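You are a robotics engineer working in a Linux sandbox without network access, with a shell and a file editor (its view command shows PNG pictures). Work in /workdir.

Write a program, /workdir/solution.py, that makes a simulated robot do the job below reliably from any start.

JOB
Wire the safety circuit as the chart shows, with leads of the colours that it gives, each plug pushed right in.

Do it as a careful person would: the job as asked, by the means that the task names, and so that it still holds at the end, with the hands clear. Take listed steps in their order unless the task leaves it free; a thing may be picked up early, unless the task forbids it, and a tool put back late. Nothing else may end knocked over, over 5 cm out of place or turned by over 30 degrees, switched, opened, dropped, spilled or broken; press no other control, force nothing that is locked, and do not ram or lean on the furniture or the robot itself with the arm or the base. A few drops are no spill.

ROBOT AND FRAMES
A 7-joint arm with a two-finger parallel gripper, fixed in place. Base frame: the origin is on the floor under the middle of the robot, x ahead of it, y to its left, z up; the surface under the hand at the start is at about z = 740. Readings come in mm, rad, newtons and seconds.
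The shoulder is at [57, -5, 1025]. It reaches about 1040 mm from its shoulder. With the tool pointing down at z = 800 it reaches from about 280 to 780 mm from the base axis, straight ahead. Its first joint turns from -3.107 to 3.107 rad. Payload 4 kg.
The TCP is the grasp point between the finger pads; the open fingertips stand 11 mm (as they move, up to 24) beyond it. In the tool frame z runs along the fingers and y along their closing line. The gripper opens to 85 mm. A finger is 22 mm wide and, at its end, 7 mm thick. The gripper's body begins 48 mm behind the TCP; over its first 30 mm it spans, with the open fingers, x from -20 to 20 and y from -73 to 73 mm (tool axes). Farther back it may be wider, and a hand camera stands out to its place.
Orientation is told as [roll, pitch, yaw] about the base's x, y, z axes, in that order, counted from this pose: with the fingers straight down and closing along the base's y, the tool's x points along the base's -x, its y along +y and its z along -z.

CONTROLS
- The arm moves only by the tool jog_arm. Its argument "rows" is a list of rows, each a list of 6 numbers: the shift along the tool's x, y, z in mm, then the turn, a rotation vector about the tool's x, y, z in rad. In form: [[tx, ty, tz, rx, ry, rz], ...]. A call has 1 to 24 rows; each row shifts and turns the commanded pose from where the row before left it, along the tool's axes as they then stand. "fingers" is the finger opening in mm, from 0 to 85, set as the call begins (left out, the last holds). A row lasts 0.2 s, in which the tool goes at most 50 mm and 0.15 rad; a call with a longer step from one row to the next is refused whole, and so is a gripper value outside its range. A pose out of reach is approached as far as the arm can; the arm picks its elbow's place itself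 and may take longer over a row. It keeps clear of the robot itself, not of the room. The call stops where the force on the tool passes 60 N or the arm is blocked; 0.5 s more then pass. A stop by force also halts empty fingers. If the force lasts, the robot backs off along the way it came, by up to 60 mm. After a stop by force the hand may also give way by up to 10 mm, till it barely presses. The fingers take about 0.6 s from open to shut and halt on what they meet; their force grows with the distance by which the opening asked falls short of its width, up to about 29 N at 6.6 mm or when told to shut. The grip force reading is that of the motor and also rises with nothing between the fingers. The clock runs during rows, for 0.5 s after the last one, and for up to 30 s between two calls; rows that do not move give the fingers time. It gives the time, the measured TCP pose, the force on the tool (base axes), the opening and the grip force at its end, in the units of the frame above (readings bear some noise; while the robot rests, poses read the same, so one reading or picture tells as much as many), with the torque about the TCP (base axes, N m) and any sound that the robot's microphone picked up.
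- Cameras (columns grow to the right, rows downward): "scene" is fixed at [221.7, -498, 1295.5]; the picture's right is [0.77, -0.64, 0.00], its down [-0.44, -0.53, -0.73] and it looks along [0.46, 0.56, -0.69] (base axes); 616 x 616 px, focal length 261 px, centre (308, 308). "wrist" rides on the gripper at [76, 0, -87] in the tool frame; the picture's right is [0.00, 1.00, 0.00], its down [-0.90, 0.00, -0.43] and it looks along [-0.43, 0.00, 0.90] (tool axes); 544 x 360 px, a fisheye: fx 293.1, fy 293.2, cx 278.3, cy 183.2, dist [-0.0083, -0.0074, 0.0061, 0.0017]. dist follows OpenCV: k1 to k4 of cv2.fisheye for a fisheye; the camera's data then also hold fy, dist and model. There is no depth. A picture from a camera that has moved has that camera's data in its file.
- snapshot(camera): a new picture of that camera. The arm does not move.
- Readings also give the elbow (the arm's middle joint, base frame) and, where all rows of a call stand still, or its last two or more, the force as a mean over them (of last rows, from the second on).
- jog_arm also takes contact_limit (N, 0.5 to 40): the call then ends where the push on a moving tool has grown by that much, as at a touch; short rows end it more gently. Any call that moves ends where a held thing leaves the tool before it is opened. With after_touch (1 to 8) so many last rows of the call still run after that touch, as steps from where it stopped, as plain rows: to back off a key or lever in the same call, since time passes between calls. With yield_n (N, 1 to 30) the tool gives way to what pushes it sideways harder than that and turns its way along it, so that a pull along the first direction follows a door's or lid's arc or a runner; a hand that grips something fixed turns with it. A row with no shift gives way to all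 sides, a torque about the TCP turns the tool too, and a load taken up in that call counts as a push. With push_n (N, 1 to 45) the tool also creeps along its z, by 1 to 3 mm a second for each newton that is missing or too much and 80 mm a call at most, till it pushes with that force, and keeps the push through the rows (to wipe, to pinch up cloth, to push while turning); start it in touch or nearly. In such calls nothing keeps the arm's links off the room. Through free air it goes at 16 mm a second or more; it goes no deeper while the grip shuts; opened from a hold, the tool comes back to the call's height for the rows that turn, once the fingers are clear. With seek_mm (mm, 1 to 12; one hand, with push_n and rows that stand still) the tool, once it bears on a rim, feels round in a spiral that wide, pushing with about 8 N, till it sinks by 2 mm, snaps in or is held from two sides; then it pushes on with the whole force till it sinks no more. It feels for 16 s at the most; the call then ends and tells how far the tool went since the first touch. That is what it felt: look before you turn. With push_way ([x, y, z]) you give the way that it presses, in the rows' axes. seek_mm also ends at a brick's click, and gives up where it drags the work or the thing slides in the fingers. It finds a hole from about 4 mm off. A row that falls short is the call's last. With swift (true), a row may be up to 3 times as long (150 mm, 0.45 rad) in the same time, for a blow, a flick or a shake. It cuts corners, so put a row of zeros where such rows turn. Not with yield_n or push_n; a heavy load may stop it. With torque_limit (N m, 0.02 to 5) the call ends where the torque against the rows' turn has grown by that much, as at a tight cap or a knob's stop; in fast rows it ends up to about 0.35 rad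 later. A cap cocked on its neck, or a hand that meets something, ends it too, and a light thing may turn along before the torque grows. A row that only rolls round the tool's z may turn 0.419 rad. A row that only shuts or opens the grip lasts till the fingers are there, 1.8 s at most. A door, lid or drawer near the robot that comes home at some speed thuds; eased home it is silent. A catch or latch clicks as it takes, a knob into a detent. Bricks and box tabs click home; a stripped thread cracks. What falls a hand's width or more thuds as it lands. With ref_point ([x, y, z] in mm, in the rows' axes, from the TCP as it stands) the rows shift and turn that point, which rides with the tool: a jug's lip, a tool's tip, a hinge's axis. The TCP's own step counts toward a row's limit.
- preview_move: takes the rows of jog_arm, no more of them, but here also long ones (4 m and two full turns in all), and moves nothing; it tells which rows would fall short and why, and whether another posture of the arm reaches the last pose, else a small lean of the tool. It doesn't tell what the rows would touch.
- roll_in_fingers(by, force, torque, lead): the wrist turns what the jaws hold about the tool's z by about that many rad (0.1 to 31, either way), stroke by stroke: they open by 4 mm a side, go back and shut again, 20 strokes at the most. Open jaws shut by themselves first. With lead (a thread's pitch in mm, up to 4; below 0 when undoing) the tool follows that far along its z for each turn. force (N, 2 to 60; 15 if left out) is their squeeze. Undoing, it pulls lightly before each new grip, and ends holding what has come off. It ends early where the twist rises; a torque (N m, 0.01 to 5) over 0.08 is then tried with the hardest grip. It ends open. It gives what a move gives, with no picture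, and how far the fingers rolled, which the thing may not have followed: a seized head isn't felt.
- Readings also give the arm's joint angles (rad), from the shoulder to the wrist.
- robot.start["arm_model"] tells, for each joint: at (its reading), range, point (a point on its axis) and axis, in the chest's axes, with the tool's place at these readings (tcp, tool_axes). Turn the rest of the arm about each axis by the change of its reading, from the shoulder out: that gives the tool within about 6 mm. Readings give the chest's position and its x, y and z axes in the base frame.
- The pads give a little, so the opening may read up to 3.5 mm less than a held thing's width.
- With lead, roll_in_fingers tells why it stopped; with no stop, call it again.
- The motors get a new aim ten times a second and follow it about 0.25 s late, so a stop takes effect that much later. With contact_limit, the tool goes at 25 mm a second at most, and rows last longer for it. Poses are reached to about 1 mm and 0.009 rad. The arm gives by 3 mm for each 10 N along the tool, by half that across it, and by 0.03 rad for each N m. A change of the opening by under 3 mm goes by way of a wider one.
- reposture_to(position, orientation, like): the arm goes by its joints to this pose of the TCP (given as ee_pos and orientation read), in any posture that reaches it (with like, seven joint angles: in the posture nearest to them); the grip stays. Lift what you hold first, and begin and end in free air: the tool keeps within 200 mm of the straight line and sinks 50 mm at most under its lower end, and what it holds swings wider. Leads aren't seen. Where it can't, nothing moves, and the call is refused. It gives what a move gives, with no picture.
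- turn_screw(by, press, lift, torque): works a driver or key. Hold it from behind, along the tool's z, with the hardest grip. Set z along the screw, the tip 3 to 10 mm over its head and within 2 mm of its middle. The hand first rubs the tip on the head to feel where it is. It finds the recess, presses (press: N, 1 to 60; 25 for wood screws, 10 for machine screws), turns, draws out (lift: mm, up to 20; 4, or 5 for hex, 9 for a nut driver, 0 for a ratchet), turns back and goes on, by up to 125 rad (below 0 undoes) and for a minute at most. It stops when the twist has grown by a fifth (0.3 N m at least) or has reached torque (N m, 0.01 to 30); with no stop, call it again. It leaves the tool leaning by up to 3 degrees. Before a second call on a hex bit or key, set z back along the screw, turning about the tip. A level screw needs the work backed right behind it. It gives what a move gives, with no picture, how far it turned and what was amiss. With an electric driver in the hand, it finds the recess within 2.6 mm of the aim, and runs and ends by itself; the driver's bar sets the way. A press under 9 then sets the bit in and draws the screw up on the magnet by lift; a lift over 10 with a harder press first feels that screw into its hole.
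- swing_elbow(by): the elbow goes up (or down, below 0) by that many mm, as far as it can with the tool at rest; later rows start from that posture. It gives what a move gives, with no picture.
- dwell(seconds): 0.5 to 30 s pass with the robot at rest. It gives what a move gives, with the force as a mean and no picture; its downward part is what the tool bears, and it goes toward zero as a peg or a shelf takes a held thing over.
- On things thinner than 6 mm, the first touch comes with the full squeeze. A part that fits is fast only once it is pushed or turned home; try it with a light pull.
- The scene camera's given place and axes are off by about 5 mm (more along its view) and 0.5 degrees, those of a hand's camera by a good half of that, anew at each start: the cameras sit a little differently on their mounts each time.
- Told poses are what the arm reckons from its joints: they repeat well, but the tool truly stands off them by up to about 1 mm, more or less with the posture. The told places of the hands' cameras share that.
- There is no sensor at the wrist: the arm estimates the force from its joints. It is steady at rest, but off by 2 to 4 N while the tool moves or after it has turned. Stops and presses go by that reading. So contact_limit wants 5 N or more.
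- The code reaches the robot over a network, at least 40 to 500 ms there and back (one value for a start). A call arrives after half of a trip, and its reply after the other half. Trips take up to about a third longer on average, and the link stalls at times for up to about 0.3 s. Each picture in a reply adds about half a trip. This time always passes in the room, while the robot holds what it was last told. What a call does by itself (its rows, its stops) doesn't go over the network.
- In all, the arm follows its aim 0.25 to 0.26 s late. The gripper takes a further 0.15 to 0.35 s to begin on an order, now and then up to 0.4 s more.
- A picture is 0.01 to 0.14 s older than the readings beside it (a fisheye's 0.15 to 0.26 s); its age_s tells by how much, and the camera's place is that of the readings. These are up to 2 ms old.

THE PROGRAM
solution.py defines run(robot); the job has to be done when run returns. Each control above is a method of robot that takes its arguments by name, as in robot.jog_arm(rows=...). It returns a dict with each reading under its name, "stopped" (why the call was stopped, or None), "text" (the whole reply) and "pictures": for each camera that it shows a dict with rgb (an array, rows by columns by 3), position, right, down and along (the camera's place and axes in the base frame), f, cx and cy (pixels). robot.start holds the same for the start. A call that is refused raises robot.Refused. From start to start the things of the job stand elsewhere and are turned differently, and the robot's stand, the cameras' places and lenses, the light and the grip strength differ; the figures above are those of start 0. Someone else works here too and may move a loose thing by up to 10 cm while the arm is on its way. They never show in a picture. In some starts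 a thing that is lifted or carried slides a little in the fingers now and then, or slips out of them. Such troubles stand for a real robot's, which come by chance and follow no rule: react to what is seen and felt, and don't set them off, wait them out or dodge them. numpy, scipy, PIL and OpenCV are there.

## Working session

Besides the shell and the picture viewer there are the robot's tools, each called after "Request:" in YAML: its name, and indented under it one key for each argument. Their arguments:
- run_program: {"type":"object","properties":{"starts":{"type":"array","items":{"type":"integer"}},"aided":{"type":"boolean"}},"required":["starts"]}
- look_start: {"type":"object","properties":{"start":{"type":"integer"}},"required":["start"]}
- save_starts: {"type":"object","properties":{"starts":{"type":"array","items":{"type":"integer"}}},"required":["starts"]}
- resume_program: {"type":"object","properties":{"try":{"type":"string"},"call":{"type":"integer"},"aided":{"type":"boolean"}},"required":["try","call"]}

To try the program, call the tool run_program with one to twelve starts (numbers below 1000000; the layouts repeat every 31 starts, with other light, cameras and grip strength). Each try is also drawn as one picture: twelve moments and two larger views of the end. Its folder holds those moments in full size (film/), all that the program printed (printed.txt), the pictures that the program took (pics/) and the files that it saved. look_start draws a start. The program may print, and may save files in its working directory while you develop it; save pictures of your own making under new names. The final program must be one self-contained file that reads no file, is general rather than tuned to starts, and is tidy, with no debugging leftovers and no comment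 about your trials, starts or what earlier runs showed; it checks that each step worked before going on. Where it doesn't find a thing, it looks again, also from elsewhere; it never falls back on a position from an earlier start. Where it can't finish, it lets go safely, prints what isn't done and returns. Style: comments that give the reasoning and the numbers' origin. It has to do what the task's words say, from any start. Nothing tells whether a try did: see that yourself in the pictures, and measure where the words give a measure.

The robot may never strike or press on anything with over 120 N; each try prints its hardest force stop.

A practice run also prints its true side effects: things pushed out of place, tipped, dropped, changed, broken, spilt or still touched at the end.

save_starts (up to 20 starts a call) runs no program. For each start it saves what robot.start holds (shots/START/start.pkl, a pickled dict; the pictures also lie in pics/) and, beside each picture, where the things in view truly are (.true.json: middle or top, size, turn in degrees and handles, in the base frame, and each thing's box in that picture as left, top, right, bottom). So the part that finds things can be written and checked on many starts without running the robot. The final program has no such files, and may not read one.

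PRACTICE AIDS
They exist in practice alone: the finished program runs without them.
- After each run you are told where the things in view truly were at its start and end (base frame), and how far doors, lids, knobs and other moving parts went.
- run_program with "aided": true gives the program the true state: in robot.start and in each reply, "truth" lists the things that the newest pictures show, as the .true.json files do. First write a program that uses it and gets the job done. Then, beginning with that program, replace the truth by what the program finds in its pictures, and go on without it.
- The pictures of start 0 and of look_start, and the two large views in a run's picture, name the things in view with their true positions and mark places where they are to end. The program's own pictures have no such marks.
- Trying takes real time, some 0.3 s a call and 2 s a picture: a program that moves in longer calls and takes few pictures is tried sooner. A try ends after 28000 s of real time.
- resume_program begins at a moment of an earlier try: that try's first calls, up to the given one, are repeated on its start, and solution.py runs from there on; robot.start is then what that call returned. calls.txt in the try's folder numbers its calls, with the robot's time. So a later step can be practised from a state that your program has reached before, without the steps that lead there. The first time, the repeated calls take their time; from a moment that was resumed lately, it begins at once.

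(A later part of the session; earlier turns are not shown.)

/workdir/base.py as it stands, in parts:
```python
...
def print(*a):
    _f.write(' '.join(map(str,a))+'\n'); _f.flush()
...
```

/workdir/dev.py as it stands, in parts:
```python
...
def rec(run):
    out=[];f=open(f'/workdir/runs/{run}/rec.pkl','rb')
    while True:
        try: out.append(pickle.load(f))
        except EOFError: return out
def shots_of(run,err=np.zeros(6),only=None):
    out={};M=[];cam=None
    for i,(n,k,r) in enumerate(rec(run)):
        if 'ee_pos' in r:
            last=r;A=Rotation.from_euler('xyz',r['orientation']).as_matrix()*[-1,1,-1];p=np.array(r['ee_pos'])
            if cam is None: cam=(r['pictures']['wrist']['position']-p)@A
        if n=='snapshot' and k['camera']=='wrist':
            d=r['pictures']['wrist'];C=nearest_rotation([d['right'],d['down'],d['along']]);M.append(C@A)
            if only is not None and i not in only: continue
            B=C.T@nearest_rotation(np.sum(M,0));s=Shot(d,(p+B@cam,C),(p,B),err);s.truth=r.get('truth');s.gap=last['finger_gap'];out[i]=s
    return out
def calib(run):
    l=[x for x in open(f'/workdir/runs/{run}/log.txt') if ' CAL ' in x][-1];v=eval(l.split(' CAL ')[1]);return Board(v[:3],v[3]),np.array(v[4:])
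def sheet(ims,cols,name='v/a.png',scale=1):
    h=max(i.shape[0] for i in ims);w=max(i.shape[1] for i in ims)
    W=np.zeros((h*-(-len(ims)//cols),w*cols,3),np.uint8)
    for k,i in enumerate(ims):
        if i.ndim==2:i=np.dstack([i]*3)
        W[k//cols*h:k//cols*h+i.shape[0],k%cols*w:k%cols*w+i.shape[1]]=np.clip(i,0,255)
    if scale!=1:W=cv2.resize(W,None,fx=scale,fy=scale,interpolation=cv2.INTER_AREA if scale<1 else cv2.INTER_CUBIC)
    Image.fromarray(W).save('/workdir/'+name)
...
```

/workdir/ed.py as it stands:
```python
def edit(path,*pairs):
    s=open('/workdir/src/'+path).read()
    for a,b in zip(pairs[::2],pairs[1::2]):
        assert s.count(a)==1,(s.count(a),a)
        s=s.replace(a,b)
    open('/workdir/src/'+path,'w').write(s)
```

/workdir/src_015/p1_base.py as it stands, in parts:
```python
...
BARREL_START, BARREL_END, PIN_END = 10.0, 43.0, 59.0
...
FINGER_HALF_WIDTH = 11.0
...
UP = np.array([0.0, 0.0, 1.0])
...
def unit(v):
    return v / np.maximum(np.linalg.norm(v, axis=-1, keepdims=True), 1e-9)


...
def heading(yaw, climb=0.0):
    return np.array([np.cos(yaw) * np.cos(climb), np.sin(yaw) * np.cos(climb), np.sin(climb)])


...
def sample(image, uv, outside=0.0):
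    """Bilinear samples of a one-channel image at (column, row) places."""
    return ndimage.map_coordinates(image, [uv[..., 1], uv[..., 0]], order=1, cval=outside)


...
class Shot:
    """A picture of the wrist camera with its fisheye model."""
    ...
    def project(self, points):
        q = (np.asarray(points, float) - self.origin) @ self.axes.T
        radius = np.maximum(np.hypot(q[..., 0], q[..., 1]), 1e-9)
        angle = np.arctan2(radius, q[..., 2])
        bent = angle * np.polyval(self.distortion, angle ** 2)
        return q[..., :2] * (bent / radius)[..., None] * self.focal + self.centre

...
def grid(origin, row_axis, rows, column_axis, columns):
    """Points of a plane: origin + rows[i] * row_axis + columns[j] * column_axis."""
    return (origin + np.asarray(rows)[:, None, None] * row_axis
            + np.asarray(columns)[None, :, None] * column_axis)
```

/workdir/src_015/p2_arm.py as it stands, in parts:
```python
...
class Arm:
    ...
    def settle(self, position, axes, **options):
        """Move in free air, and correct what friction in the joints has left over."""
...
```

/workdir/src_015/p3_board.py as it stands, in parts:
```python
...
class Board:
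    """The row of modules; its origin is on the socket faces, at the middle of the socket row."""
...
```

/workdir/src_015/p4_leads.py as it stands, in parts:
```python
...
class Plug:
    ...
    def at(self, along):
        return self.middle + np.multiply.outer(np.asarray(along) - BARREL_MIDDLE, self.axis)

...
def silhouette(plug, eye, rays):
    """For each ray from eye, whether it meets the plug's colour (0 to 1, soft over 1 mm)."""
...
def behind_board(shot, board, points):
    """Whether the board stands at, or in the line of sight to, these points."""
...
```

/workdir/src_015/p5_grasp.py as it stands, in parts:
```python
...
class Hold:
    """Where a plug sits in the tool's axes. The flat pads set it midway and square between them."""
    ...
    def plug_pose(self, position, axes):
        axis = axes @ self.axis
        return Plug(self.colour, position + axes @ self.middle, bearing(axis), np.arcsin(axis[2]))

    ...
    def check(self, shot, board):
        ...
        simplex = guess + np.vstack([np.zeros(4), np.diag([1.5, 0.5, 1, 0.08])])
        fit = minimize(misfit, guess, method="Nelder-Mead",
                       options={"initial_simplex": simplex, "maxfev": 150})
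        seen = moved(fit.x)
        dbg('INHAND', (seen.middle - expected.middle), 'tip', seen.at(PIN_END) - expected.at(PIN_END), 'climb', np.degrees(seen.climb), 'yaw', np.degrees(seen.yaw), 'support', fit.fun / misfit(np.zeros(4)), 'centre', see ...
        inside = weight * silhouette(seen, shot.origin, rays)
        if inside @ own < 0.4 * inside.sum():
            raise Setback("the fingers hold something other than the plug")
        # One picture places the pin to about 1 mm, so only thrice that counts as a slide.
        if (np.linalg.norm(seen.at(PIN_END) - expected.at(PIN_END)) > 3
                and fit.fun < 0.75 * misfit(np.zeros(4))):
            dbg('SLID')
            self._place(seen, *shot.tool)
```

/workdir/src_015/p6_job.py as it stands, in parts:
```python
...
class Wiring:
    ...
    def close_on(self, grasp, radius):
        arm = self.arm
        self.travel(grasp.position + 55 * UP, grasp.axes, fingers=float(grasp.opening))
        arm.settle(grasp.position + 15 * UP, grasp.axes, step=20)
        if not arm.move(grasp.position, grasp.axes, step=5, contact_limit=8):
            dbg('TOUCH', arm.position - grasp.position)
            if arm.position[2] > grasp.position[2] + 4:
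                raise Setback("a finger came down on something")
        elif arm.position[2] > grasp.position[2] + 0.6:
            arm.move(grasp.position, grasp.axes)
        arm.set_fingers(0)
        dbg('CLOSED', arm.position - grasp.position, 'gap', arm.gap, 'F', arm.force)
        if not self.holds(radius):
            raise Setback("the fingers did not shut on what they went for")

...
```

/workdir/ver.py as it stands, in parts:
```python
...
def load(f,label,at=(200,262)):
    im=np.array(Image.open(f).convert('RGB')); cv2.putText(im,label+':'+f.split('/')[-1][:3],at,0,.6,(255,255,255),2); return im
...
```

```bash
cd /workdir && cat > t12.py <<'EOF'
from dev import *
D=sum([pickle.load(open(f'hand_{k}.pkl','rb')) for k in ('009','011','012','fin')],[])
PIV,RISE=float(sys.argv[1]),float(sys.argv[2])
def one(n):
    run,i,a,col,e,t,b=D[n];shot=Shot(*a);board=Board(*b)
    self=Hold(Plug(col,e[:3],e[3]),*shot.tool)
    expected = self.plug_pose(*shot.tool)
    aside = heading(expected.yaw + np.pi / 2)
    points = grid(expected.at(0), expected.axis, np.arange(-14, 58, 0.6), aside, np.arange(-8, 8.1, 0.8)).reshape(-1, 3)
    pixels, rays = shot.project(points), unit(points - shot.origin)
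    own = sample(shot.cover[self.colour], pixels)
    weight = np.clip(sample(shot.value, pixels) / 25 - 1, 0, 1)
    weight[behind_board(shot, board, points)] = 0
    def moved(x):
        middle = expected.middle + x[:3] @ [expected.axis, aside, UP] - PIV*x[3]*UP
        return Plug(self.colour, middle, expected.yaw, expected.climb + x[3])
    def misfit(x):
        return weight @ (silhouette(moved(x), shot.origin, rays) - own) ** 2 + RISE * x[2] ** 2
    def lack(x): return weight @ np.maximum(silhouette(moved(x), shot.origin, rays) - own,0) ** 2
    guess = min((np.array([slid, 0, 0, swivel]) for slid in range(-12, 13, 3) for swivel in np.arange(-0.6, 0.8, 0.15)), key=misfit)
    simplex = guess + np.vstack([np.zeros(4), np.diag([1.5, 0.5, 1, 0.08])])
    fit = minimize(misfit, guess, method="Nelder-Mead", options={"initial_simplex": simplex, "maxfev": 150})
    seen = moved(fit.x);d=seen.at(PIN_END)-expected.at(PIN_END)
    if t is None:
        t={('015_start5871',225):(598.1,0,771.8,0,np.radians(13)),('015_start29',191):(599,0,772.2,0,np.radians(6))}.get((run,i))
    tr=np.full(3,np.nan) if t is None else Plug(col,np.array(t[:3]),0,t[4]).at(PIN_END)-expected.at(PIN_END)
    z=fit.x*[0,1,0,0]
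    return [n,*fit.x[[0,2]],np.degrees(fit.x[3]),d[0],d[2],tr[0],tr[2],np.nan if t is None else np.degrees(t[4]),fit.fun,misfit(np.zeros(4)),misfit(z),lack(fit.x),lack(z)]
from multiprocessing import Pool
R=np.array(Pool(2).map(one,range(len(D))));np.save('v/hand_fit.npy',R);np.set_printoptions(linewidth=200,suppress=True,precision=1)
fire=(np.hypot(R[:,4],R[:,5])>3)&(R[:,9]<.75*R[:,10]);real=np.hypot(R[:,6],R[:,7])>3.3
print('slid rise swiv | dx dz | true dx dz swiv | fun f0 f0lat | lack lack0');print(np.nanmean(R[~fire&~real],0)[1:]);print(np.nanstd(R[~fire&~real],0)[1:])
K={(r,i) for r,i in (('013_start64',277),('013_start70',280),('014_start21',95),('014_start21',119),('014_start21',396),('014_start21',423),('015_start26',427),('015_start77777',188),('015_start29',191))}
for r,f,t in zip(R,fire,real):
    if f or t or D[int(r[0])][:2] in K: print(*D[int(r[0])][:2],'F'*int(f),'R'*int(t),r[1:])
EOF
time python t12.py 0 3; python t12.py 9 3
```

```text
slid rise swiv | dx dz | true dx dz swiv | fun f0 f0lat | lack lack0
[-0.2 -0.3  0.8 -0.2  0.1  0.4  0.2  0.2 33.1 42.  40.3 15.6 22.5]
[ 0.6  0.2  1.5  0.6  0.8  0.5  0.7  0.6 13.1 16.7 16.3  6.9 11.8]
009_start2 366 F R [  3.9  -0.3   1.6   3.8   0.6   3.8  -0.1   0.   93.9 218.3 217.5  23.3  76.6]
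009_start3 280 F R [ 0.6 -0.5  9.2  0.2  4.7 -0.6  3.3  8.  47.2 86.1 85.9 27.7 74.9]
011_start2 213 F R [  1.4  -0.7  16.1   0.2   8.3  -1.4   7.5  19.   84.5 191.2 192.1  61.9 182.4]
012_start1 819 F R [ -3.7   0.   -0.1  -3.7  -0.1  -3.7   0.3   0.   32.8 143.8 143.8   5.8  76.6]
012_start2 362 F  [ 0.6 -0.4  6.3  0.4  3.1  0.1  2.3  5.  49.9 74.7 74.  23.3 52.9]
012_start6 273 F R [ -3.   -0.5  11.6  -3.6   6.1  -6.   -0.6   7.   80.  155.8 148.9  35.6 124.1]
012_start6 758 F R [ -7.4  -0.4   1.3  -7.4   0.3  -6.6   0.5   0.   29.8 273.4 274.   23.3 194.5]
012_start9 349 F  [ 0.7 -0.4  6.9  0.4  3.5  0.7  2.4  7.  51.2 97.5 84.1 23.8 63.4]
013_start64 277   [-0.  -0.6  2.9 -0.1  1.1  nan  nan  nan 37.  46.9 46.7 31.2 44.8]
013_start70 280 F  [  1.7  -0.6  12.9   0.9   6.7   nan   nan   nan  67.1 145.8 147.3  45.2 135.6]
014_start21 95 F  [  2.4  -0.5  25.4  -0.8  13.4   nan   nan   nan 175.7 340.2 349.   41.6 276.7]
014_start21 119   [-0.3 -0.1 -1.1 -0.3 -0.7  nan  nan  nan 32.1 34.4 33.5  7.2  6.9]
014_start21 396 F  [ 0.4 -0.4  6.9  0.1  3.5  nan  nan  nan 25.2 53.3 53.3 18.6 51.9]
014_start21 423 F  [-0.8 -0.7  6.5 -1.   3.   nan  nan  nan 52.  87.1 83.2 40.  79.9]
015_start26 427 F  [ -2.1  -0.2 -12.9  -3.   -7.4   nan   nan   nan 147.5 203.5 195.4  49.5  47.4]
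015_start27 73 F  [  1.8  -0.2  18.3   0.2   9.9   nan   nan   nan 139.6 223.6 208.   28.5 146.6]
015_start27 152 F  [  4.1  -0.6  -2.8   4.1  -2.2   nan   nan   nan  49.5 204.  196.5  30.6  82.5]
015_start28 443 F  [ -0.8  -0.8   8.9  -1.2   4.3   nan   nan   nan  63.9 114.  112.2  47.4 106.6]
015_start29 191 F R [ 1.4 -0.6  6.7  1.1  3.2  2.4  2.6  6.  27.4 70.8 70.9 18.2 49.3]
015_start5871 225 F R [  1.6  -0.5  15.1   0.5   7.9  -0.2   5.3  13.   37.9 119.7 120.1  25.1 115.3]
015_start5871 306 F  [-0.2 -0.5  8.1 -0.5  4.1  nan  nan  nan 56.3 90.3 88.  41.2 81.1]
015_start77777 188 F  [ 0.1 -0.2  9.4 -0.3  5.1  nan  nan  nan 21.9 46.1 46.6 11.1 42.7]
slid rise swiv | dx dz | true dx dz swiv | fun f0 f0lat | lack lack0
[-0.2 -0.3  1.  -0.3  0.2  0.4  0.2  0.3 32.8 42.3 40.6 14.9 22.9]
[ 0.6  0.1  1.4  0.6  0.5  0.5  0.7  0.8 13.1 17.1 16.6  6.6 12.5]
009_start2 366 F R [  3.8  -0.2   1.6   3.8   0.4   3.8  -0.1   0.   93.6 218.3 217.5  22.4  76.6]
009_start3 280 F R [-0.1 -0.3  8.5 -0.5  3.1 -0.6  3.3  8.  43.8 86.1 85.9 23.7 75. ]
011_start2 213 F R [  0.4  -0.6  16.3  -0.9   6.   -1.4   7.5  19.   75.  191.2 189.2  43.8 180.6]
012_start1 819 F R [ -3.7  -0.   -0.1  -3.7  -0.   -3.7   0.3   0.   32.8 143.8 143.8   5.8  76.6]
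012_start6 273 F R [ -3.9  -0.4  10.7  -4.5   4.   -6.   -0.6   7.   75.6 155.8 148.8  29.6 124.3]
012_start6 758 F R [ -7.4  -0.3   1.5  -7.5   0.3  -6.6   0.5   0.   29.4 273.4 273.8  22.4 194.4]
013_start64 277   [-0.3 -0.5  2.8 -0.3  0.6  nan  nan  nan 35.5 46.9 46.8 29.6 44.9]
013_start70 280 F  [  0.9  -0.4  11.6   0.2   4.3   nan   nan   nan  61.2 145.8 147.3  40.7 135.6]
014_start21 95 F  [  0.5  -0.3  23.8  -2.3   9.1   nan   nan   nan 166.7 340.2 349.1  34.5 276.8]
014_start21 119   [-0.2 -0.1 -1.  -0.2 -0.5  nan  nan  nan 32.2 34.4 33.5  7.4  6.9]
014_start21 396   [-0.2 -0.3  6.3 -0.4  2.3  nan  nan  nan 23.3 53.3 53.4 16.6 52. ]
014_start21 423   [-1.4 -0.5  7.2 -1.7  2.4  nan  nan  nan 47.8 87.1 83.3 32.6 80.1]
015_start26 427 F  [ -1.3  -0.2 -15.9  -2.6  -6.6   nan   nan   nan 147.2 203.5 197.5  68.8  49.1]
015_start27 73 F  [  0.4  -0.1  16.8  -1.    6.6   nan   nan   nan 136.2 223.6 206.5  25.  145.4]
015_start27 152 F  [  4.3  -0.5  -1.5   4.3  -1.1   nan   nan   nan  50.5 204.  196.5  31.7  82.5]
015_start28 443 F  [ -1.4  -0.6   8.4  -1.7   2.8   nan   nan   nan  58.2 114.  112.3  42.2 106.9]
015_start29 191  R [ 1.2 -0.5  6.   1.   2.   2.4  2.6  6.  23.9 70.8 70.7 14.7 49.1]
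015_start5871 225 F R [  0.5  -0.3  14.1  -0.5   5.3  -0.2   5.3  13.   31.9 119.7 120.2  18.5 115.4]
015_start77777 188   [-0.1 -0.2  7.6 -0.4  2.9  nan  nan  nan 19.3 46.1 46.7 11.2 42.8]
real	0m45.562s
user	1m27.346s
sys	0m2.404s
```

```bash
cd /workdir && python - <<'EOF'
from ed import edit
edit('p5_grasp.py',
'''        def moved(x):
            middle = expected.middle + x[:3] @ [expected.axis, aside, UP]
            return Plug(self.colour, middle, expected.yaw, expected.climb + x[3])

        def misfit(x):
            # A rise looks much like a swivel, but the pads leave little room for it.
            return weight @ (silhouette(moved(x), shot.origin, rays) - own) ** 2 + 3 * x[2] ** 2
''','''        def moved(x):
            # When the cable pulls its rear down, a plug swivels about the pads' front edge.
            sunk = x[3] * (FINGER_HALF_WIDTH - self.middle[0])
            middle = expected.middle + x[:3] @ [expected.axis, aside, UP] - sunk * UP
            return Plug(self.colour, middle, expected.yaw, expected.climb + x[3])

        def misfit(x):
            # A rise looks much like a swivel, but the pads leave little room for it.
            return weight @ (silhouette(moved(x), shot.origin, rays) - own) ** 2 + 3 * x[2] ** 2

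        def lacking(plug):
            return weight @ np.maximum(silhouette(plug, shot.origin, rays) - own, 0) ** 2
''',
'''        # One picture places the pin to about 1 mm, so only thrice that counts as a slide.
        if (np.linalg.norm(seen.at(PIN_END) - expected.at(PIN_END)) > 3
                and fit.fun < 0.75 * misfit(np.zeros(4))):
''','''        # One picture places the pin to about 0.7 mm, so only thrice that counts as a slide.
        # Surplus colour may be some cable's; it is lacking colour that proves the plug has moved.
        if (np.linalg.norm(seen.at(PIN_END) - expected.at(PIN_END)) > 2
                and lacking(seen) < 0.5 * lacking(expected)):
''')
edit('p6_job.py','''        arm.settle(grasp.position + 15 * UP, grasp.axes, step=20)
''','''        arm.settle(grasp.position + 15 * UP, grasp.axes, step=20, contact_limit=self.SNAG)
''')
import numpy as np,pickle
R=np.load('v/hand_fit.npy');np.set_printoptions(linewidth=200,suppress=True,precision=1)
f=(np.hypot(R[:,4],R[:,5])>2)&(R[:,12]<.5*R[:,13]);print(f.sum(),len(R));print(R[f&(np.hypot(R[:,4],R[:,5])<3)])
EOF
./mk.sh; cat st.py; df -h /workdir | tail -1
```

```text
28 600
[[ 84.    2.8  -0.   -0.    2.8  -0.    3.1   0.3   1.   33.6 125.4 116.7   9.7  40. ]
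 [240.    0.2  -0.3   5.8   0.    2.1   0.1   2.3   5.   48.   74.7  74.   21.1  52.9]
 [271.    0.2  -0.3   6.4   0.    2.3   0.7   2.4   7.   48.8  97.5  84.   21.4  63.3]
 [305.   -2.1  -0.5   2.2  -2.1   0.5   nan   nan   nan  31.4  70.4  69.9  27.4  65.9]
 [321.    2.5  -0.1  -1.3   2.4  -0.6   nan   nan   nan  33.5  94.8  94.8   8.7  25.2]
 [394.   -2.5  -0.4   1.8  -2.6   0.3   nan   nan   nan  37.3  92.4  89.6  30.3  79. ]
 [399.   -0.2  -0.3   6.3  -0.4   2.3   nan   nan   nan  23.3  53.3  53.4  16.6  52. ]
 [400.   -1.4  -0.5   7.2  -1.7   2.4   nan   nan   nan  47.8  87.1  83.3  32.6  80.1]
 [488.   -2.4  -0.4  -0.4  -2.4  -0.5   nan   nan   nan  36.8  94.   91.9  12.4  52.5]
 [492.   -2.1  -0.3   0.4  -2.1  -0.1   nan   nan   nan  43.6  88.6  86.2  13.8  47.6]
 [539.    1.2  -0.5   6.    1.    2.    2.4   2.6   6.   23.9  70.8  70.7  14.7  49.1]
 [545.   -1.9  -0.4   2.7  -1.9   0.7   nan   nan   nan  23.2  48.4  47.9  13.6  43.5]
 [576.   -1.9  -0.3   3.2  -1.9   1.    nan   nan   nan  19.   51.8  50.2  14.4  48.1]
 [577.   -0.8  -0.3   7.5  -1.1   2.7   nan   nan   nan  53.5  90.3  88.   38.3  81.2]
 [588.   -0.1  -0.2   7.6  -0.4   2.9   nan   nan   nan  19.3  46.1  46.7  11.2  42.8]
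 [595.   -1.9  -0.3   3.   -1.9   1.    nan   nan   nan  26.8  59.1  58.7  20.3  54.7]]
1694 solution.py
# summary of logs
import sys,re,glob,numpy as np
for d in sorted(glob.glob('runs/'+sys.argv[1]+'*'),key=lambda d:int(d.split('start')[1])):
    L=open(d+'/log.txt').read().splitlines();g=lambda t:[l for l in L if '] '+t+' ' in l]
    sup=[float(re.search(r'support ([\d.]+)',l)[1]) for l in g('MEASURE')]
    ih=[(np.linalg.norm(eval(re.search(r'tip (\[.*?\])',l)[1])),float(re.search(r'support ([\d.]+)',l)[1])) for l in g('INHAND')]
    se=[-eval(re.search(r'\d (\[.*?\])',l.split('SEATED')[1])[1])[0] for l in g('SEATED')]
    cr=[int(m[1]) for l in g('GRASP') if (m:=re.search(r"'crowding', (\d+)",l)) and int(m[1])>0]
    F=max(np.linalg.norm(eval(re.search(r' F (\[.*?\])',l)[1])) for l in L if '  . ' in l)
    print(d[5:],'moves',len(g('MOVE')),'aside',len(g('ASIDE')),'pull',len(g('PULL')),'probe',len(g('PROBE')),'push',len(g('PUSH')),'snap',sum('snap' in l for l in g('PUSH')),'untw',len(g('UNTWIST')),'touch',len(g('TOUCH')),'minsup %.2f'%min(sup),'inhand max %.1f minsup %.2f'%(max(a for a,b in ih),min(b for a,b in ih)),'out %.1f..%.1f'%(min(se),max(se)),'crowd',cr,'F %.0f'%F,L[-1].split('] ')[0].split()[1],'s real',L[-1].split()[-3])
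    if len(sys.argv)>2:
        for l in L:
            if 'SETBACK' in l or 'REFUSED' in l: print('    ',l[:150])
            elif '  . ' in l and not re.search(r'j7 [-\d.]+\s*(snap)?\s*$',l): print('    ',l.split(']')[0]+']',l.split(' F ')[1][:150])
/dev/vda        252G  8.4G   73G  11% /
```

Request:
run_program:
  starts: [57,88,119,150,47,53,51,55,58,52]

```text
start 57: the program ran to its end; ended at 984 s after 567 calls; force stops 0; side effects: none; picture: runs/020_start57/film.png
truly, at the start (base frame, mm): red lead middle [462.0, 342.0, 743.0]; red plug middle [568.0, 385.0, 746.0], turned -78.0 degrees; red plug middle [576.0, 346.0, 746.0], turned -78.0 degrees; red lead middle [449.0, 228.0, 745.0]; red plug middle [547.0, 286.0, 746.0], turned -70.0 degrees; red plug middle [562.0, 246.0, 746.0], turned -72.0 degrees; yellow lead middle [442.0, 196.0, 744.0]; yellow plug middle [562.0, 188.0, 746.0], turned -99.0 degrees; yellow plug middle [542.0, 153.0, 746.0], turned -101.0 degrees; yellow lead middle [439.0, -5.0, 743.0]; yellow plug middle [548.0, 28.0, 746.0], turned -83.0 degrees; yellow plug middle [553.0, -11.0, 746.0], turned -83.0 degrees; blue lead middle [465.0, -86.0, 743.0]; blue plug middle [580.0, -74.0, 746.0], turned -94.0 degrees; blue plug middle [577.0, -114.0, 746.0], turned -94.0 degrees; blue lead middle [405.0, -198.0, 744.0]
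truly, at the end (base frame, mm): red lead middle [528.0, 202.0, 760.0]; red plug middle [630.0, 289.0, 774.0], turned -90.0 degrees; red plug middle [630.0, 119.0, 774.0], turned -90.0 degrees; red lead middle [534.0, 152.0, 759.0]; red plug middle [630.0, 255.0, 774.0], turned -90.0 degrees; red plug middle [630.0, 51.0, 774.0], turned -90.0 degrees; yellow lead middle [522.0, 143.0, 757.0]; yellow plug middle [630.0, 202.0, 774.0], turned -90.0 degrees; yellow plug middle [630.0, 85.0, 774.0], turned -90.0 degrees; yellow lead middle [530.0, 77.0, 758.0]; yellow plug middle [630.0, 168.0, 774.0], turned -90.0 degrees; yellow plug middle [631.0, -17.0, 774.0], turned -90.0 degrees; blue lead middle [529.0, -74.0, 759.0]; blue plug middle [630.0, 17.0, 774.0], turned -90.0 degrees; blue plug middle [631.0, -168.0, 774.0], turned -90.0 degrees; blue lead middle [558.0, -115.0, 769.0]
With a blue lead, the fingers did not shut on what they went for.
With a green lead, neither the plug nor its cable can be gripped.
With a green lead, the fingers did not shut on what they went for.
All wires are made, and each plug was seen to be right in.

start 88: the program ran to its end; ended at 1012 s after 597 calls; force stops 0; side effects: none; picture: runs/020_start88/film.png
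truly, at the start (base frame, mm): red lead middle [462.0, 342.0, 743.0]; red plug middle [568.0, 385.0, 746.0], turned -78.0 degrees; red plug middle [576.0, 346.0, 746.0], turned -78.0 degrees; red lead middle [449.0, 228.0, 745.0]; red plug middle [547.0, 286.0, 746.0], turned -70.0 degrees; red plug middle [562.0, 246.0, 746.0], turned -72.0 degrees; yellow lead middle [442.0, 196.0, 744.0]; yellow plug middle [562.0, 188.0, 746.0], turned -99.0 degrees; yellow plug middle [542.0, 153.0, 746.0], turned -101.0 degrees; yellow lead middle [439.0, -5.0, 743.0]; yellow plug middle [548.0, 28.0, 746.0], turned -83.0 degrees; yellow plug middle [553.0, -11.0, 746.0], turned -83.0 degrees; blue lead middle [465.0, -86.0, 743.0]; blue plug middle [580.0, -74.0, 746.0], turned -94.0 degrees; blue plug middle [577.0, -114.0, 746.0], turned -94.0 degrees; blue lead middle [405.0, -198.0, 744.0]
truly, at the end (base frame, mm): red lead middle [528.0, 202.0, 760.0]; red plug middle [630.0, 289.0, 774.0], turned -90.0 degrees; red plug middle [630.0, 119.0, 774.0], turned -90.0 degrees; red lead middle [534.0, 152.0, 759.0]; red plug middle [630.0, 255.0, 774.0], turned -90.0 degrees; red plug middle [630.0, 51.0, 774.0], turned -90.0 degrees; yellow lead middle [522.0, 143.0, 758.0]; yellow plug middle [630.0, 202.0, 774.0], turned -90.0 degrees; yellow plug middle [630.0, 85.0, 774.0], turned -90.0 degrees; yellow lead middle [529.0, 77.0, 760.0]; yellow plug middle [630.0, 168.0, 774.0], turned -90.0 degrees; yellow plug middle [630.0, -17.0, 774.0], turned -90.0 degrees; blue lead middle [531.0, -70.0, 758.0]; blue plug middle [630.0, 17.0, 774.0], turned -90.0 degrees; blue plug middle [631.0, -168.0, 774.0], turned -90.0 degrees; blue lead middle [476.0, -184.0, 749.0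]
With a blue lead, not all blue plugs were found.
With a blue lead, not all blue plugs were found.
With a blue lead, not all blue plugs were found.
With a blue lead, not all blue plugs were found.
With a blue lead, not all blue plugs were found.
With a blue lead, not all blue plugs were found.
Not done: blue from 7 to RESET B

start 119: the program ran to its end; ended at 1383 s after 747 calls; force stops 0; side effects: none; picture: runs/020_start119/film.png
truly, at the start (base frame, mm): red lead middle [462.0, 342.0, 743.0]; red plug middle [568.0, 385.0, 746.0], turned -78.0 degrees; red plug middle [576.0, 346.0, 746.0], turned -78.0 degrees; red lead middle [449.0, 228.0, 745.0]; red plug middle [547.0, 286.0, 746.0], turned -70.0 degrees; red plug middle [562.0, 246.0, 746.0], turned -72.0 degrees; yellow lead middle [442.0, 196.0, 744.0]; yellow plug middle [562.0, 188.0, 746.0], turned -99.0 degrees; yellow plug middle [542.0, 153.0, 746.0], turned -101.0 degrees; yellow lead middle [439.0, -5.0, 743.0]; yellow plug middle [548.0, 28.0, 746.0], turned -83.0 degrees; yellow plug middle [553.0, -11.0, 746.0], turned -83.0 degrees; blue lead middle [465.0, -86.0, 743.0]; blue plug middle [580.0, -74.0, 746.0], turned -94.0 degrees; blue plug middle [577.0, -114.0, 746.0], turned -94.0 degrees; blue lead middle [405.0, -198.0, 744.0]
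truly, at the end (base frame, mm): red lead middle [528.0, 202.0, 760.0]; red plug middle [630.0, 289.0, 774.0], turned -90.0 degrees; red plug middle [630.0, 119.0, 774.0], turned -90.0 degrees; red lead middle [534.0, 152.0, 759.0]; red plug middle [630.0, 255.0, 774.0], turned -90.0 degrees; red plug middle [630.0, 51.0, 774.0], turned -90.0 degrees; yellow lead middle [522.0, 143.0, 757.0]; yellow plug middle [630.0, 202.0, 774.0], turned -90.0 degrees; yellow plug middle [630.0, 85.0, 774.0], turned -90.0 degrees; yellow lead middle [529.0, 77.0, 760.0]; yellow plug middle [630.0, 168.0, 774.0], turned -90.0 degrees; yellow plug middle [630.0, -17.0, 774.0], turned -90.0 degrees; blue lead middle [565.0, -90.0, 769.0]; blue plug middle [630.0, 17.0, 774.0], turned -89.0 degrees; blue plug middle [630.0, -168.0, 774.0], turned -91.0 degrees; blue lead middle [564.0, -129.0, 765.0]
With a blue lead, the plug is no longer where it was seen.
With a blue lead, the plug snagged on the way.
All wires are made, and each plug was seen to be right in.

start 150: the program ran to its end; ended at 902 s after 482 calls; force stops 0; side effects: none; picture: runs/020_start150/film.png
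truly, at the start (base frame, mm): red lead middle [462.0, 342.0, 743.0]; red plug middle [568.0, 385.0, 746.0], turned -78.0 degrees; red plug middle [576.0, 346.0, 746.0], turned -78.0 degrees; red lead middle [449.0, 228.0, 745.0]; red plug middle [547.0, 286.0, 746.0], turned -70.0 degrees; red plug middle [562.0, 246.0, 746.0], turned -72.0 degrees; yellow lead middle [442.0, 196.0, 744.0]; yellow plug middle [562.0, 188.0, 746.0], turned -99.0 degrees; yellow plug middle [542.0, 153.0, 746.0], turned -101.0 degrees; yellow lead middle [439.0, -5.0, 743.0]; yellow plug middle [548.0, 28.0, 746.0], turned -83.0 degrees; yellow plug middle [553.0, -11.0, 746.0], turned -83.0 degrees; blue lead middle [465.0, -86.0, 743.0]; blue plug middle [580.0, -74.0, 746.0], turned -94.0 degrees; blue plug middle [577.0, -114.0, 746.0], turned -94.0 degrees; blue lead middle [405.0, -198.0, 744.0]
truly, at the end (base frame, mm): red lead middle [528.0, 202.0, 761.0]; red plug middle [630.0, 289.0, 774.0], turned -90.0 degrees; red plug middle [630.0, 119.0, 774.0], turned -90.0 degrees; red lead middle [534.0, 152.0, 760.0]; red plug middle [630.0, 255.0, 774.0], turned -90.0 degrees; red plug middle [630.0, 51.0, 774.0], turned -90.0 degrees; yellow lead middle [522.0, 143.0, 758.0]; yellow plug middle [630.0, 202.0, 774.0], turned -90.0 degrees; yellow plug middle [630.0, 85.0, 774.0], turned -90.0 degrees; yellow lead middle [530.0, 77.0, 760.0]; yellow plug middle [630.0, 168.0, 774.0], turned -90.0 degrees; yellow plug middle [630.0, -17.0, 774.0], turned -90.0 degrees; blue lead middle [530.0, -73.0, 758.0]; blue plug middle [630.0, 17.0, 774.0], turned -90.0 degrees; blue plug middle [631.0, -168.0, 774.0], turned -90.0 degrees; blue lead middle [564.0, -124.0, 765.0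]
All wires are made, and each plug was seen to be right in.

start 47: the program ran to its end; ended at 1063 s after 596 calls; force stops 0; side effects: none; picture: runs/020_start47/film.png
truly, at the start (base frame, mm): red lead middle [503.0, 417.0, 743.0]; red plug middle [617.0, 409.0, 746.0], turned -104.0 degrees; red plug middle [607.0, 371.0, 746.0], turned -104.0 degrees; red lead middle [453.0, 300.0, 743.0]; red plug middle [563.0, 328.0, 746.0], turned -86.0 degrees; red plug middle [566.0, 288.0, 746.0], turned -86.0 degrees; yellow lead middle [469.0, 199.0, 743.0]; yellow plug middle [580.0, 230.0, 746.0], turned -85.0 degrees; yellow plug middle [583.0, 190.0, 746.0], turned -85.0 degrees; yellow lead middle [477.0, 57.0, 744.0]; yellow plug middle [572.0, 118.0, 746.0], turned -64.0 degrees; yellow plug middle [577.0, 105.0, 746.0], turned -59.0 degrees; blue lead middle [506.0, 11.0, 744.0]; blue plug middle [624.0, 0.0, 746.0], turned -101.0 degrees; blue plug middle [606.0, -38.0, 746.0], turned -104.0 degrees; blue lead middle [447.0, -138.0, 743.0]
truly, at the end (base frame, mm): red lead middle [577.0, 254.0, 760.0]; red plug middle [680.0, 339.0, 774.0], turned -90.0 degrees; red plug middle [680.0, 169.0, 774.0], turned -90.0 degrees; red lead middle [583.0, 203.0, 761.0]; red plug middle [680.0, 305.0, 774.0], turned -90.0 degrees; red plug middle [680.0, 101.0, 774.0], turned -90.0 degrees; yellow lead middle [572.0, 191.0, 757.0]; yellow plug middle [680.0, 252.0, 774.0], turned -90.0 degrees; yellow plug middle [680.0, 135.0, 774.0], turned -90.0 degrees; yellow lead middle [584.0, 130.0, 764.0]; yellow plug middle [680.0, 218.0, 774.0], turned -88.0 degrees; yellow plug middle [680.0, 33.0, 774.0], turned -90.0 degrees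; blue lead middle [579.0, -27.0, 756.0]; blue plug middle [680.0, 67.0, 774.0], turned -90.0 degrees; blue plug middle [681.0, -118.0, 774.0], turned -90.0 degrees; blue lead middle [572.0, -92.0, 756.0]
With a yellow lead, a finger came down on something.
With a yellow lead, the plug slipped on the way.
All wires are made, and each plug was seen to be right in.

start 53: the program ran to its end; ended at 906 s after 471 calls; force stops 0; side effects: none; picture: runs/020_start53/film.png
truly, at the start (base frame, mm): red lead middle [626.0, 453.0, 743.0]; red plug middle [736.0, 423.0, 746.0], turned -115.0 degrees; red plug middle [719.0, 387.0, 746.0], turned -115.0 degrees; red lead middle [515.0, 291.0, 743.0]; red plug middle [629.0, 282.0, 746.0], turned -105.0 degrees; red plug middle [619.0, 243.0, 746.0], turned -105.0 degrees; yellow lead middle [472.0, 201.0, 743.0]; yellow plug middle [583.0, 172.0, 746.0], turned -115.0 degrees; yellow plug middle [566.0, 136.0, 746.0], turned -115.0 degrees; yellow lead middle [453.0, 16.0, 743.0]; yellow plug middle [559.0, 58.0, 746.0], turned -79.0 degrees; yellow plug middle [567.0, 19.0, 746.0], turned -79.0 degrees; blue lead middle [490.0, -75.0, 743.0]; blue plug middle [604.0, -62.0, 746.0], turned -94.0 degrees; blue plug middle [602.0, -102.0, 746.0], turned -94.0 degrees; blue lead middle [460.0, -209.0, 746.0]
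truly, at the end (base frame, mm): red lead middle [578.0, 203.0, 758.0]; red plug middle [680.0, 289.0, 774.0], turned -90.0 degrees; red plug middle [680.0, 119.0, 774.0], turned -90.0 degrees; red lead middle [584.0, 153.0, 759.0]; red plug middle [680.0, 255.0, 774.0], turned -90.0 degrees; red plug middle [680.0, 51.0, 774.0], turned -90.0 degrees; yellow lead middle [572.0, 143.0, 758.0]; yellow plug middle [680.0, 202.0, 774.0], turned -90.0 degrees; yellow plug middle [680.0, 85.0, 774.0], turned -90.0 degrees; yellow lead middle [579.0, 77.0, 763.0]; yellow plug middle [680.0, 168.0, 774.0], turned -90.0 degrees; yellow plug middle [680.0, -17.0, 774.0], turned -90.0 degrees; blue lead middle [579.0, -77.0, 758.0]; blue plug middle [680.0, 17.0, 774.0], turned -90.0 degrees; blue plug middle [680.0, -168.0, 774.0], turned -90.0 degrees; blue lead middle [598.0, -118.0, 765.0]
All wires are made, and each plug was seen to be right in.

start 51: the program ran to its end; ended at 727 s after 429 calls; force stops 0; side effects: none; picture: runs/020_start51/film.png
truly, at the start (base frame, mm): red lead middle [382.0, 453.0, 743.0]; red plug middle [496.0, 467.0, 746.0], turned -93.0 degrees; red plug middle [493.0, 427.0, 746.0], turned -93.0 degrees; red lead middle [384.0, 292.0, 743.0]; red plug middle [479.0, 355.0, 746.0], turned -67.0 degrees; red plug middle [495.0, 319.0, 746.0], turned -67.0 degrees; yellow lead middle [482.0, 254.0, 743.0]; yellow plug middle [581.0, 313.0, 746.0], turned -70.0 degrees; yellow plug middle [595.0, 275.0, 746.0], turned -70.0 degrees; yellow lead middle [448.0, 127.0, 743.0]; yellow plug middle [531.0, 205.0, 746.0], turned -60.0 degrees; yellow plug middle [554.0, 171.0, 746.0], turned -58.0 degrees; blue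 lead middle [439.0, 123.0, 746.0]; blue plug middle [549.0, 96.0, 747.0], turned -113.0 degrees; blue plug middle [537.0, 60.0, 747.0], turned -116.0 degrees; blue lead middle [477.0, 2.0, 743.0]
truly, at the end (base frame, mm): red lead middle [527.0, 303.0, 761.0]; red plug middle [630.0, 389.0, 774.0], turned -90.0 degrees; red plug middle [630.0, 219.0, 774.0], turned -90.0 degrees; red lead middle [533.0, 253.0, 762.0]; red plug middle [630.0, 355.0, 774.0], turned -90.0 degrees; red plug middle [630.0, 151.0, 774.0], turned -90.0 degrees; yellow lead middle [522.0, 244.0, 757.0]; yellow plug middle [630.0, 302.0, 774.0], turned -90.0 degrees; yellow plug middle [630.0, 185.0, 774.0], turned -90.0 degrees; yellow lead middle [529.0, 174.0, 764.0]; yellow plug middle [630.0, 268.0, 774.0], turned -90.0 degrees; yellow plug middle [630.0, 83.0, 774.0], turned -90.0 degrees; blue lead middle [529.0, 23.0, 760.0]; blue plug middle [630.0, 117.0, 774.0], turned -90.0 degrees; blue plug middle [630.0, -68.0, 774.0], turned -90.0 degrees; blue lead middle [522.0, -45.0, 759.0]
All wires are made, and each plug was seen to be right in.

start 55: the program ran to its end; ended at 1016 s after 502 calls; force stops 0; side effects: none; picture: runs/020_start55/film.png
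truly, at the start (base frame, mm): red lead middle [413.0, 340.0, 743.0]; red plug middle [526.0, 358.0, 746.0], turned -91.0 degrees; red plug middle [525.0, 319.0, 746.0], turned -91.0 degrees; red lead middle [497.0, 284.0, 743.0]; red plug middle [609.0, 307.0, 746.0], turned -88.0 degrees; red plug middle [610.0, 267.0, 746.0], turned -88.0 degrees; yellow lead middle [435.0, 104.0, 743.0]; yellow plug middle [530.0, 168.0, 746.0], turned -66.0 degrees; yellow plug middle [546.0, 131.0, 746.0], turned -66.0 degrees; yellow lead middle [472.0, -29.0, 744.0]; yellow plug middle [556.0, 50.0, 747.0], turned -59.0 degrees; yellow plug middle [576.0, 16.0, 747.0], turned -57.0 degrees; blue lead middle [483.0, 2.0, 746.0]; blue plug middle [591.0, -41.0, 746.0], turned -121.0 degrees; blue plug middle [567.0, -75.0, 746.0], turned -127.0 degrees; blue lead middle [508.0, -187.0, 743.0]
truly, at the end (base frame, mm): red lead middle [577.0, 203.0, 761.0]; red plug middle [680.0, 289.0, 774.0], turned -90.0 degrees; red plug middle [680.0, 119.0, 774.0], turned -90.0 degrees; red lead middle [583.0, 153.0, 762.0]; red plug middle [680.0, 255.0, 774.0], turned -90.0 degrees; red plug middle [680.0, 51.0, 774.0], turned -90.0 degrees; yellow lead middle [572.0, 144.0, 757.0]; yellow plug middle [680.0, 202.0, 774.0], turned -90.0 degrees; yellow plug middle [680.0, 85.0, 774.0], turned -90.0 degrees; yellow lead middle [582.0, 72.0, 765.0]; yellow plug middle [680.0, 168.0, 774.0], turned -90.0 degrees; yellow plug middle [680.0, -17.0, 774.0], turned -90.0 degrees; blue lead middle [578.0, -71.0, 759.0]; blue plug middle [680.0, 17.0, 774.0], turned -90.0 degrees; blue plug middle [680.0, -168.0, 774.0], turned -91.0 degrees; blue lead middle [573.0, -133.0, 758.0]
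With a yellow lead, a finger came down on something.
All wires are made, and each plug was seen to be right in.

start 58: the program ran to its end; ended at 851 s after 497 calls; force stops 0; side effects: none; picture: runs/020_start58/film.png
truly, at the start (base frame, mm): red lead middle [586.0, 534.0, 743.0]; red plug middle [698.0, 554.0, 746.0], turned -90.0 degrees; red plug middle [698.0, 514.0, 746.0], turned -90.0 degrees; red lead middle [429.0, 347.0, 748.0]; red plug middle [534.0, 393.0, 750.0], turned 119.0 degrees; red plug middle [533.0, 357.0, 746.0], turned 87.0 degrees; yellow lead middle [496.0, 377.0, 743.0]; yellow plug middle [608.0, 356.0, 746.0], turned -109.0 degrees; yellow plug middle [594.0, 319.0, 746.0], turned -113.0 degrees; yellow lead middle [475.0, 155.0, 743.0]; yellow plug middle [582.0, 197.0, 746.0], turned -79.0 degrees; yellow plug middle [589.0, 158.0, 746.0], turned -79.0 degrees; blue lead middle [456.0, 62.0, 745.0]; blue plug middle [559.0, 110.0, 746.0], turned -78.0 degrees; blue plug middle [574.0, 64.0, 746.0], turned -82.0 degrees; blue lead middle [499.0, 14.0, 743.0]
truly, at the end (base frame, mm): red lead middle [578.0, 352.0, 760.0]; red plug middle [680.0, 439.0, 774.0], turned -90.0 degrees; red plug middle [680.0, 269.0, 774.0], turned -90.0 degrees; red lead middle [586.0, 305.0, 764.0]; red plug middle [680.0, 201.0, 774.0], turned 90.0 degrees; red plug middle [681.0, 405.0, 774.0], turned 90.0 degrees; yellow lead middle [573.0, 293.0, 757.0]; yellow plug middle [680.0, 352.0, 774.0], turned -90.0 degrees; yellow plug middle [680.0, 235.0, 774.0], turned -90.0 degrees; yellow lead middle [580.0, 227.0, 760.0]; yellow plug middle [680.0, 318.0, 774.0], turned -90.0 degrees; yellow plug middle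 [680.0, 133.0, 774.0], turned -90.0 degrees; blue lead middle [578.0, 73.0, 763.0]; blue plug middle [680.0, 167.0, 774.0], turned -90.0 degrees; blue plug middle [680.0, -18.0, 774.0], turned -90.0 degrees; blue lead middle [572.0, 8.0, 758.0]
All wires are made, and each plug was seen to be right in.

start 52: the program ran to its end; ended at 866 s after 497 calls; force stops 0; side effects: none; picture: runs/020_start52/film.png
truly, at the start (base frame, mm): red lead middle [316.0, 295.0, 745.0]; red plug middle [429.0, 300.0, 746.0], turned -98.0 degrees; red plug middle [426.0, 257.0, 746.0], turned -102.0 degrees; red lead middle [403.0, 335.0, 746.0]; red plug middle [515.0, 341.0, 746.0], turned -95.0 degrees; red plug middle [512.0, 301.0, 746.0], turned -95.0 degrees; yellow lead middle [403.0, 254.0, 743.0]; yellow plug middle [514.0, 228.0, 746.0], turned -114.0 degrees; yellow plug middle [498.0, 192.0, 746.0], turned -113.0 degrees; yellow lead middle [435.0, 172.0, 743.0]; yellow plug middle [540.0, 127.0, 746.0], turned -124.0 degrees; yellow plug middle [518.0, 94.0, 746.0], turned -124.0 degrees; blue lead middle [410.0, -44.0, 743.0]; blue plug middle [516.0, 0.0, 746.0], turned -78.0 degrees; blue plug middle [524.0, -39.0, 746.0], turned -78.0 degrees; blue lead middle [425.0, -120.0, 743.0]
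truly, at the end (base frame, mm): red lead middle [482.0, 203.0, 763.0]; red plug middle [580.0, 305.0, 774.0], turned -90.0 degrees; red plug middle [580.0, 101.0, 774.0], turned -90.0 degrees; red lead middle [477.0, 257.0, 763.0]; red plug middle [580.0, 339.0, 774.0], turned -90.0 degrees; red plug middle [580.0, 169.0, 774.0], turned -90.0 degrees; yellow lead middle [472.0, 194.0, 757.0]; yellow plug middle [580.0, 252.0, 774.0], turned -90.0 degrees; yellow plug middle [580.0, 135.0, 774.0], turned -90.0 degrees; yellow lead middle [480.0, 125.0, 760.0]; yellow plug middle [580.0, 218.0, 774.0], turned -90.0 degrees; yellow plug middle [580.0, 33.0, 774.0], turned -90.0 degrees; blue lead middle [478.0, -25.0, 762.0]; blue plug middle [580.0, 67.0, 774.0], turned -90.0 degrees; blue plug middle [580.0, -118.0, 774.0], turned -90.0 degrees; blue lead middle [472.0, -93.0, 757.0]
All wires are made, and each plug was seen to be right in.
```

```bash
cd /workdir && python st.py 020 && cat > surv.py <<'EOF'
# python surv.py RUN lo hi [colours]: survey pictures of a dev run, with the next move
from dev import *
run=sys.argv[1];lo,hi=int(sys.argv[2]),int(sys.argv[3]);R=rec(run);log=open(f'runs/{run}/log.txt').read().splitlines()
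L=[];last=None
for k,l in enumerate(log):
    i=int(l[1:].split()[0])
    if not lo<=i<=hi: continue
    if '   found ' in l and R[i][0]=='snapshot' and R[i][2]['pictures']['wrist']['position'][2]>1030 and last is None: last=i
    if any('] '+t in l for t in ('MOVE','ASIDE','PULL','SETBACK','BYTWIN')):
        print(l[:130])
        if last:
            im=np.array(R[last][2]['pictures']['wrist']['rgb'])[:290,60:490].copy();cv2.putText(im,str(last),(190,280),0,.6,(255,255,255),2);L.append(im);last=None
sheet(L[:16],4,sys.argv[4] if len(sys.argv)>4 else 'v/a.png',.9)
EOF
python surv.py 020_start88 200 560
```

```text
020_start47 moves 25 aside 1 pull 5 probe 17 push 17 snap 17 untw 0 touch 1 minsup 0.93 inhand max 1.5 minsup 0.62 out -0.6..1.2 crowd [12, 49, 73, 14, 42, 46, 42, 36, 75, 17] F 18 1062 s real 1576.37
020_start51 moves 16 aside 1 pull 0 probe 16 push 16 snap 16 untw 0 touch 0 minsup 1.00 inhand max 1.5 minsup 0.57 out -0.9..0.7 crowd [] F 18 727 s real 1090.3
020_start52 moves 17 aside 3 pull 1 probe 18 push 16 snap 16 untw 1 touch 0 minsup 0.83 inhand max 1.2 minsup 0.74 out -0.8..1.1 crowd [2, 1, 129] F 17 866 s real 1260.17
020_start53 moves 18 aside 1 pull 1 probe 16 push 16 snap 16 untw 1 touch 0 minsup 1.00 inhand max 2.0 minsup 0.64 out -0.1..1.2 crowd [20, 34] F 19 906 s real 1186.73
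020_start55 moves 20 aside 0 pull 3 probe 16 push 16 snap 16 untw 0 touch 1 minsup 0.81 inhand max 0.9 minsup 0.72 out -1.1..1.0 crowd [4, 5, 3, 90, 110, 45] F 19 1015 s real 1405.81
020_start57 moves 22 aside 1 pull 5 probe 16 push 16 snap 16 untw 1 touch 1 minsup 0.94 inhand max 1.7 minsup 0.57 out -0.8..1.1 crowd [28, 2, 23, 34, 62, 46, 61, 23, 19] F 18 984 s real 1528.78
020_start58 moves 18 aside 1 pull 2 probe 16 push 16 snap 16 untw 1 touch 0 minsup 0.78 inhand max 1.2 minsup 0.65 out -1.6..0.8 crowd [112, 26, 76] F 19 851 s real 1228.37
020_start88 moves 17 aside 2 pull 2 probe 15 push 15 snap 15 untw 1 touch 0 minsup 0.88 inhand max 1.4 minsup 0.80 out -0.7..0.5 crowd [33, 1, 44, 133] F 16 1012 s real 1443.7
020_start119 moves 29 aside 2 pull 8 probe 19 push 19 snap 19 untw 1 touch 0 minsup 0.81 inhand max 1.1 minsup 0.72 out -0.6..1.9 crowd [25, 34, 228, 189, 27, 32, 44, 43, 13] F 18 1383 s real 2058.25
020_start150 moves 18 aside 1 pull 2 probe 16 push 16 snap 16 untw 0 touch 0 minsup 0.89 inhand max 0.8 minsup 0.61 out -0.4..1.0 crowd [28, 25, 108, 4] F 18 902 s real 1323.33
[224 404] BYTWIN
[224 404] ASIDE blue [-129.55, -173.15, 6.95] -> [-235.0, -144.91, 7.5]
[230 418] MOVE blue [-67.88, -73.75, 6.5] -> 7
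[252 458] MOVE blue [-67.74, -111.05, 6.5] -> 12
[276 498] MOVE blue [-223.48, -134.81, 6.49] -> 10
[298 539] MOVE blue [-50.7, -156.01, 6.49] -> 13
[310 555] PULL blue 21 crowding 41.25 shift [-58.8, -27.56, -0.0] turn 0.49
[322 577] MOVE blue [-93.53, -139.19, 6.51] -> 13
[334 592] PULL blue 21 crowding 8.64 shift [-20.87, -15.73, -0.0] turn 0.48
[358 631] SETBACK not all blue plugs were found
[364 642] ASIDE blue [-45.78, -85.66, 33.21] -> [-235.0, -101.07, 7.5]
[372 661] MOVE green [-149.34, -167.46, 6.5] -> 9
[396 704] MOVE green [-129.1, -210.77, 6.47] -> 14
[432 765] SETBACK not all blue plugs were found
[449 789] SETBACK not all blue plugs were found
[466 814] SETBACK not all blue plugs were found
[469 817] MOVE green [-200.96, -309.05, 6.44] -> 11
[492 863] MOVE green [-152.18, -342.19, 6.42] -> 15
[545 945] SETBACK not all blue plugs were found
```

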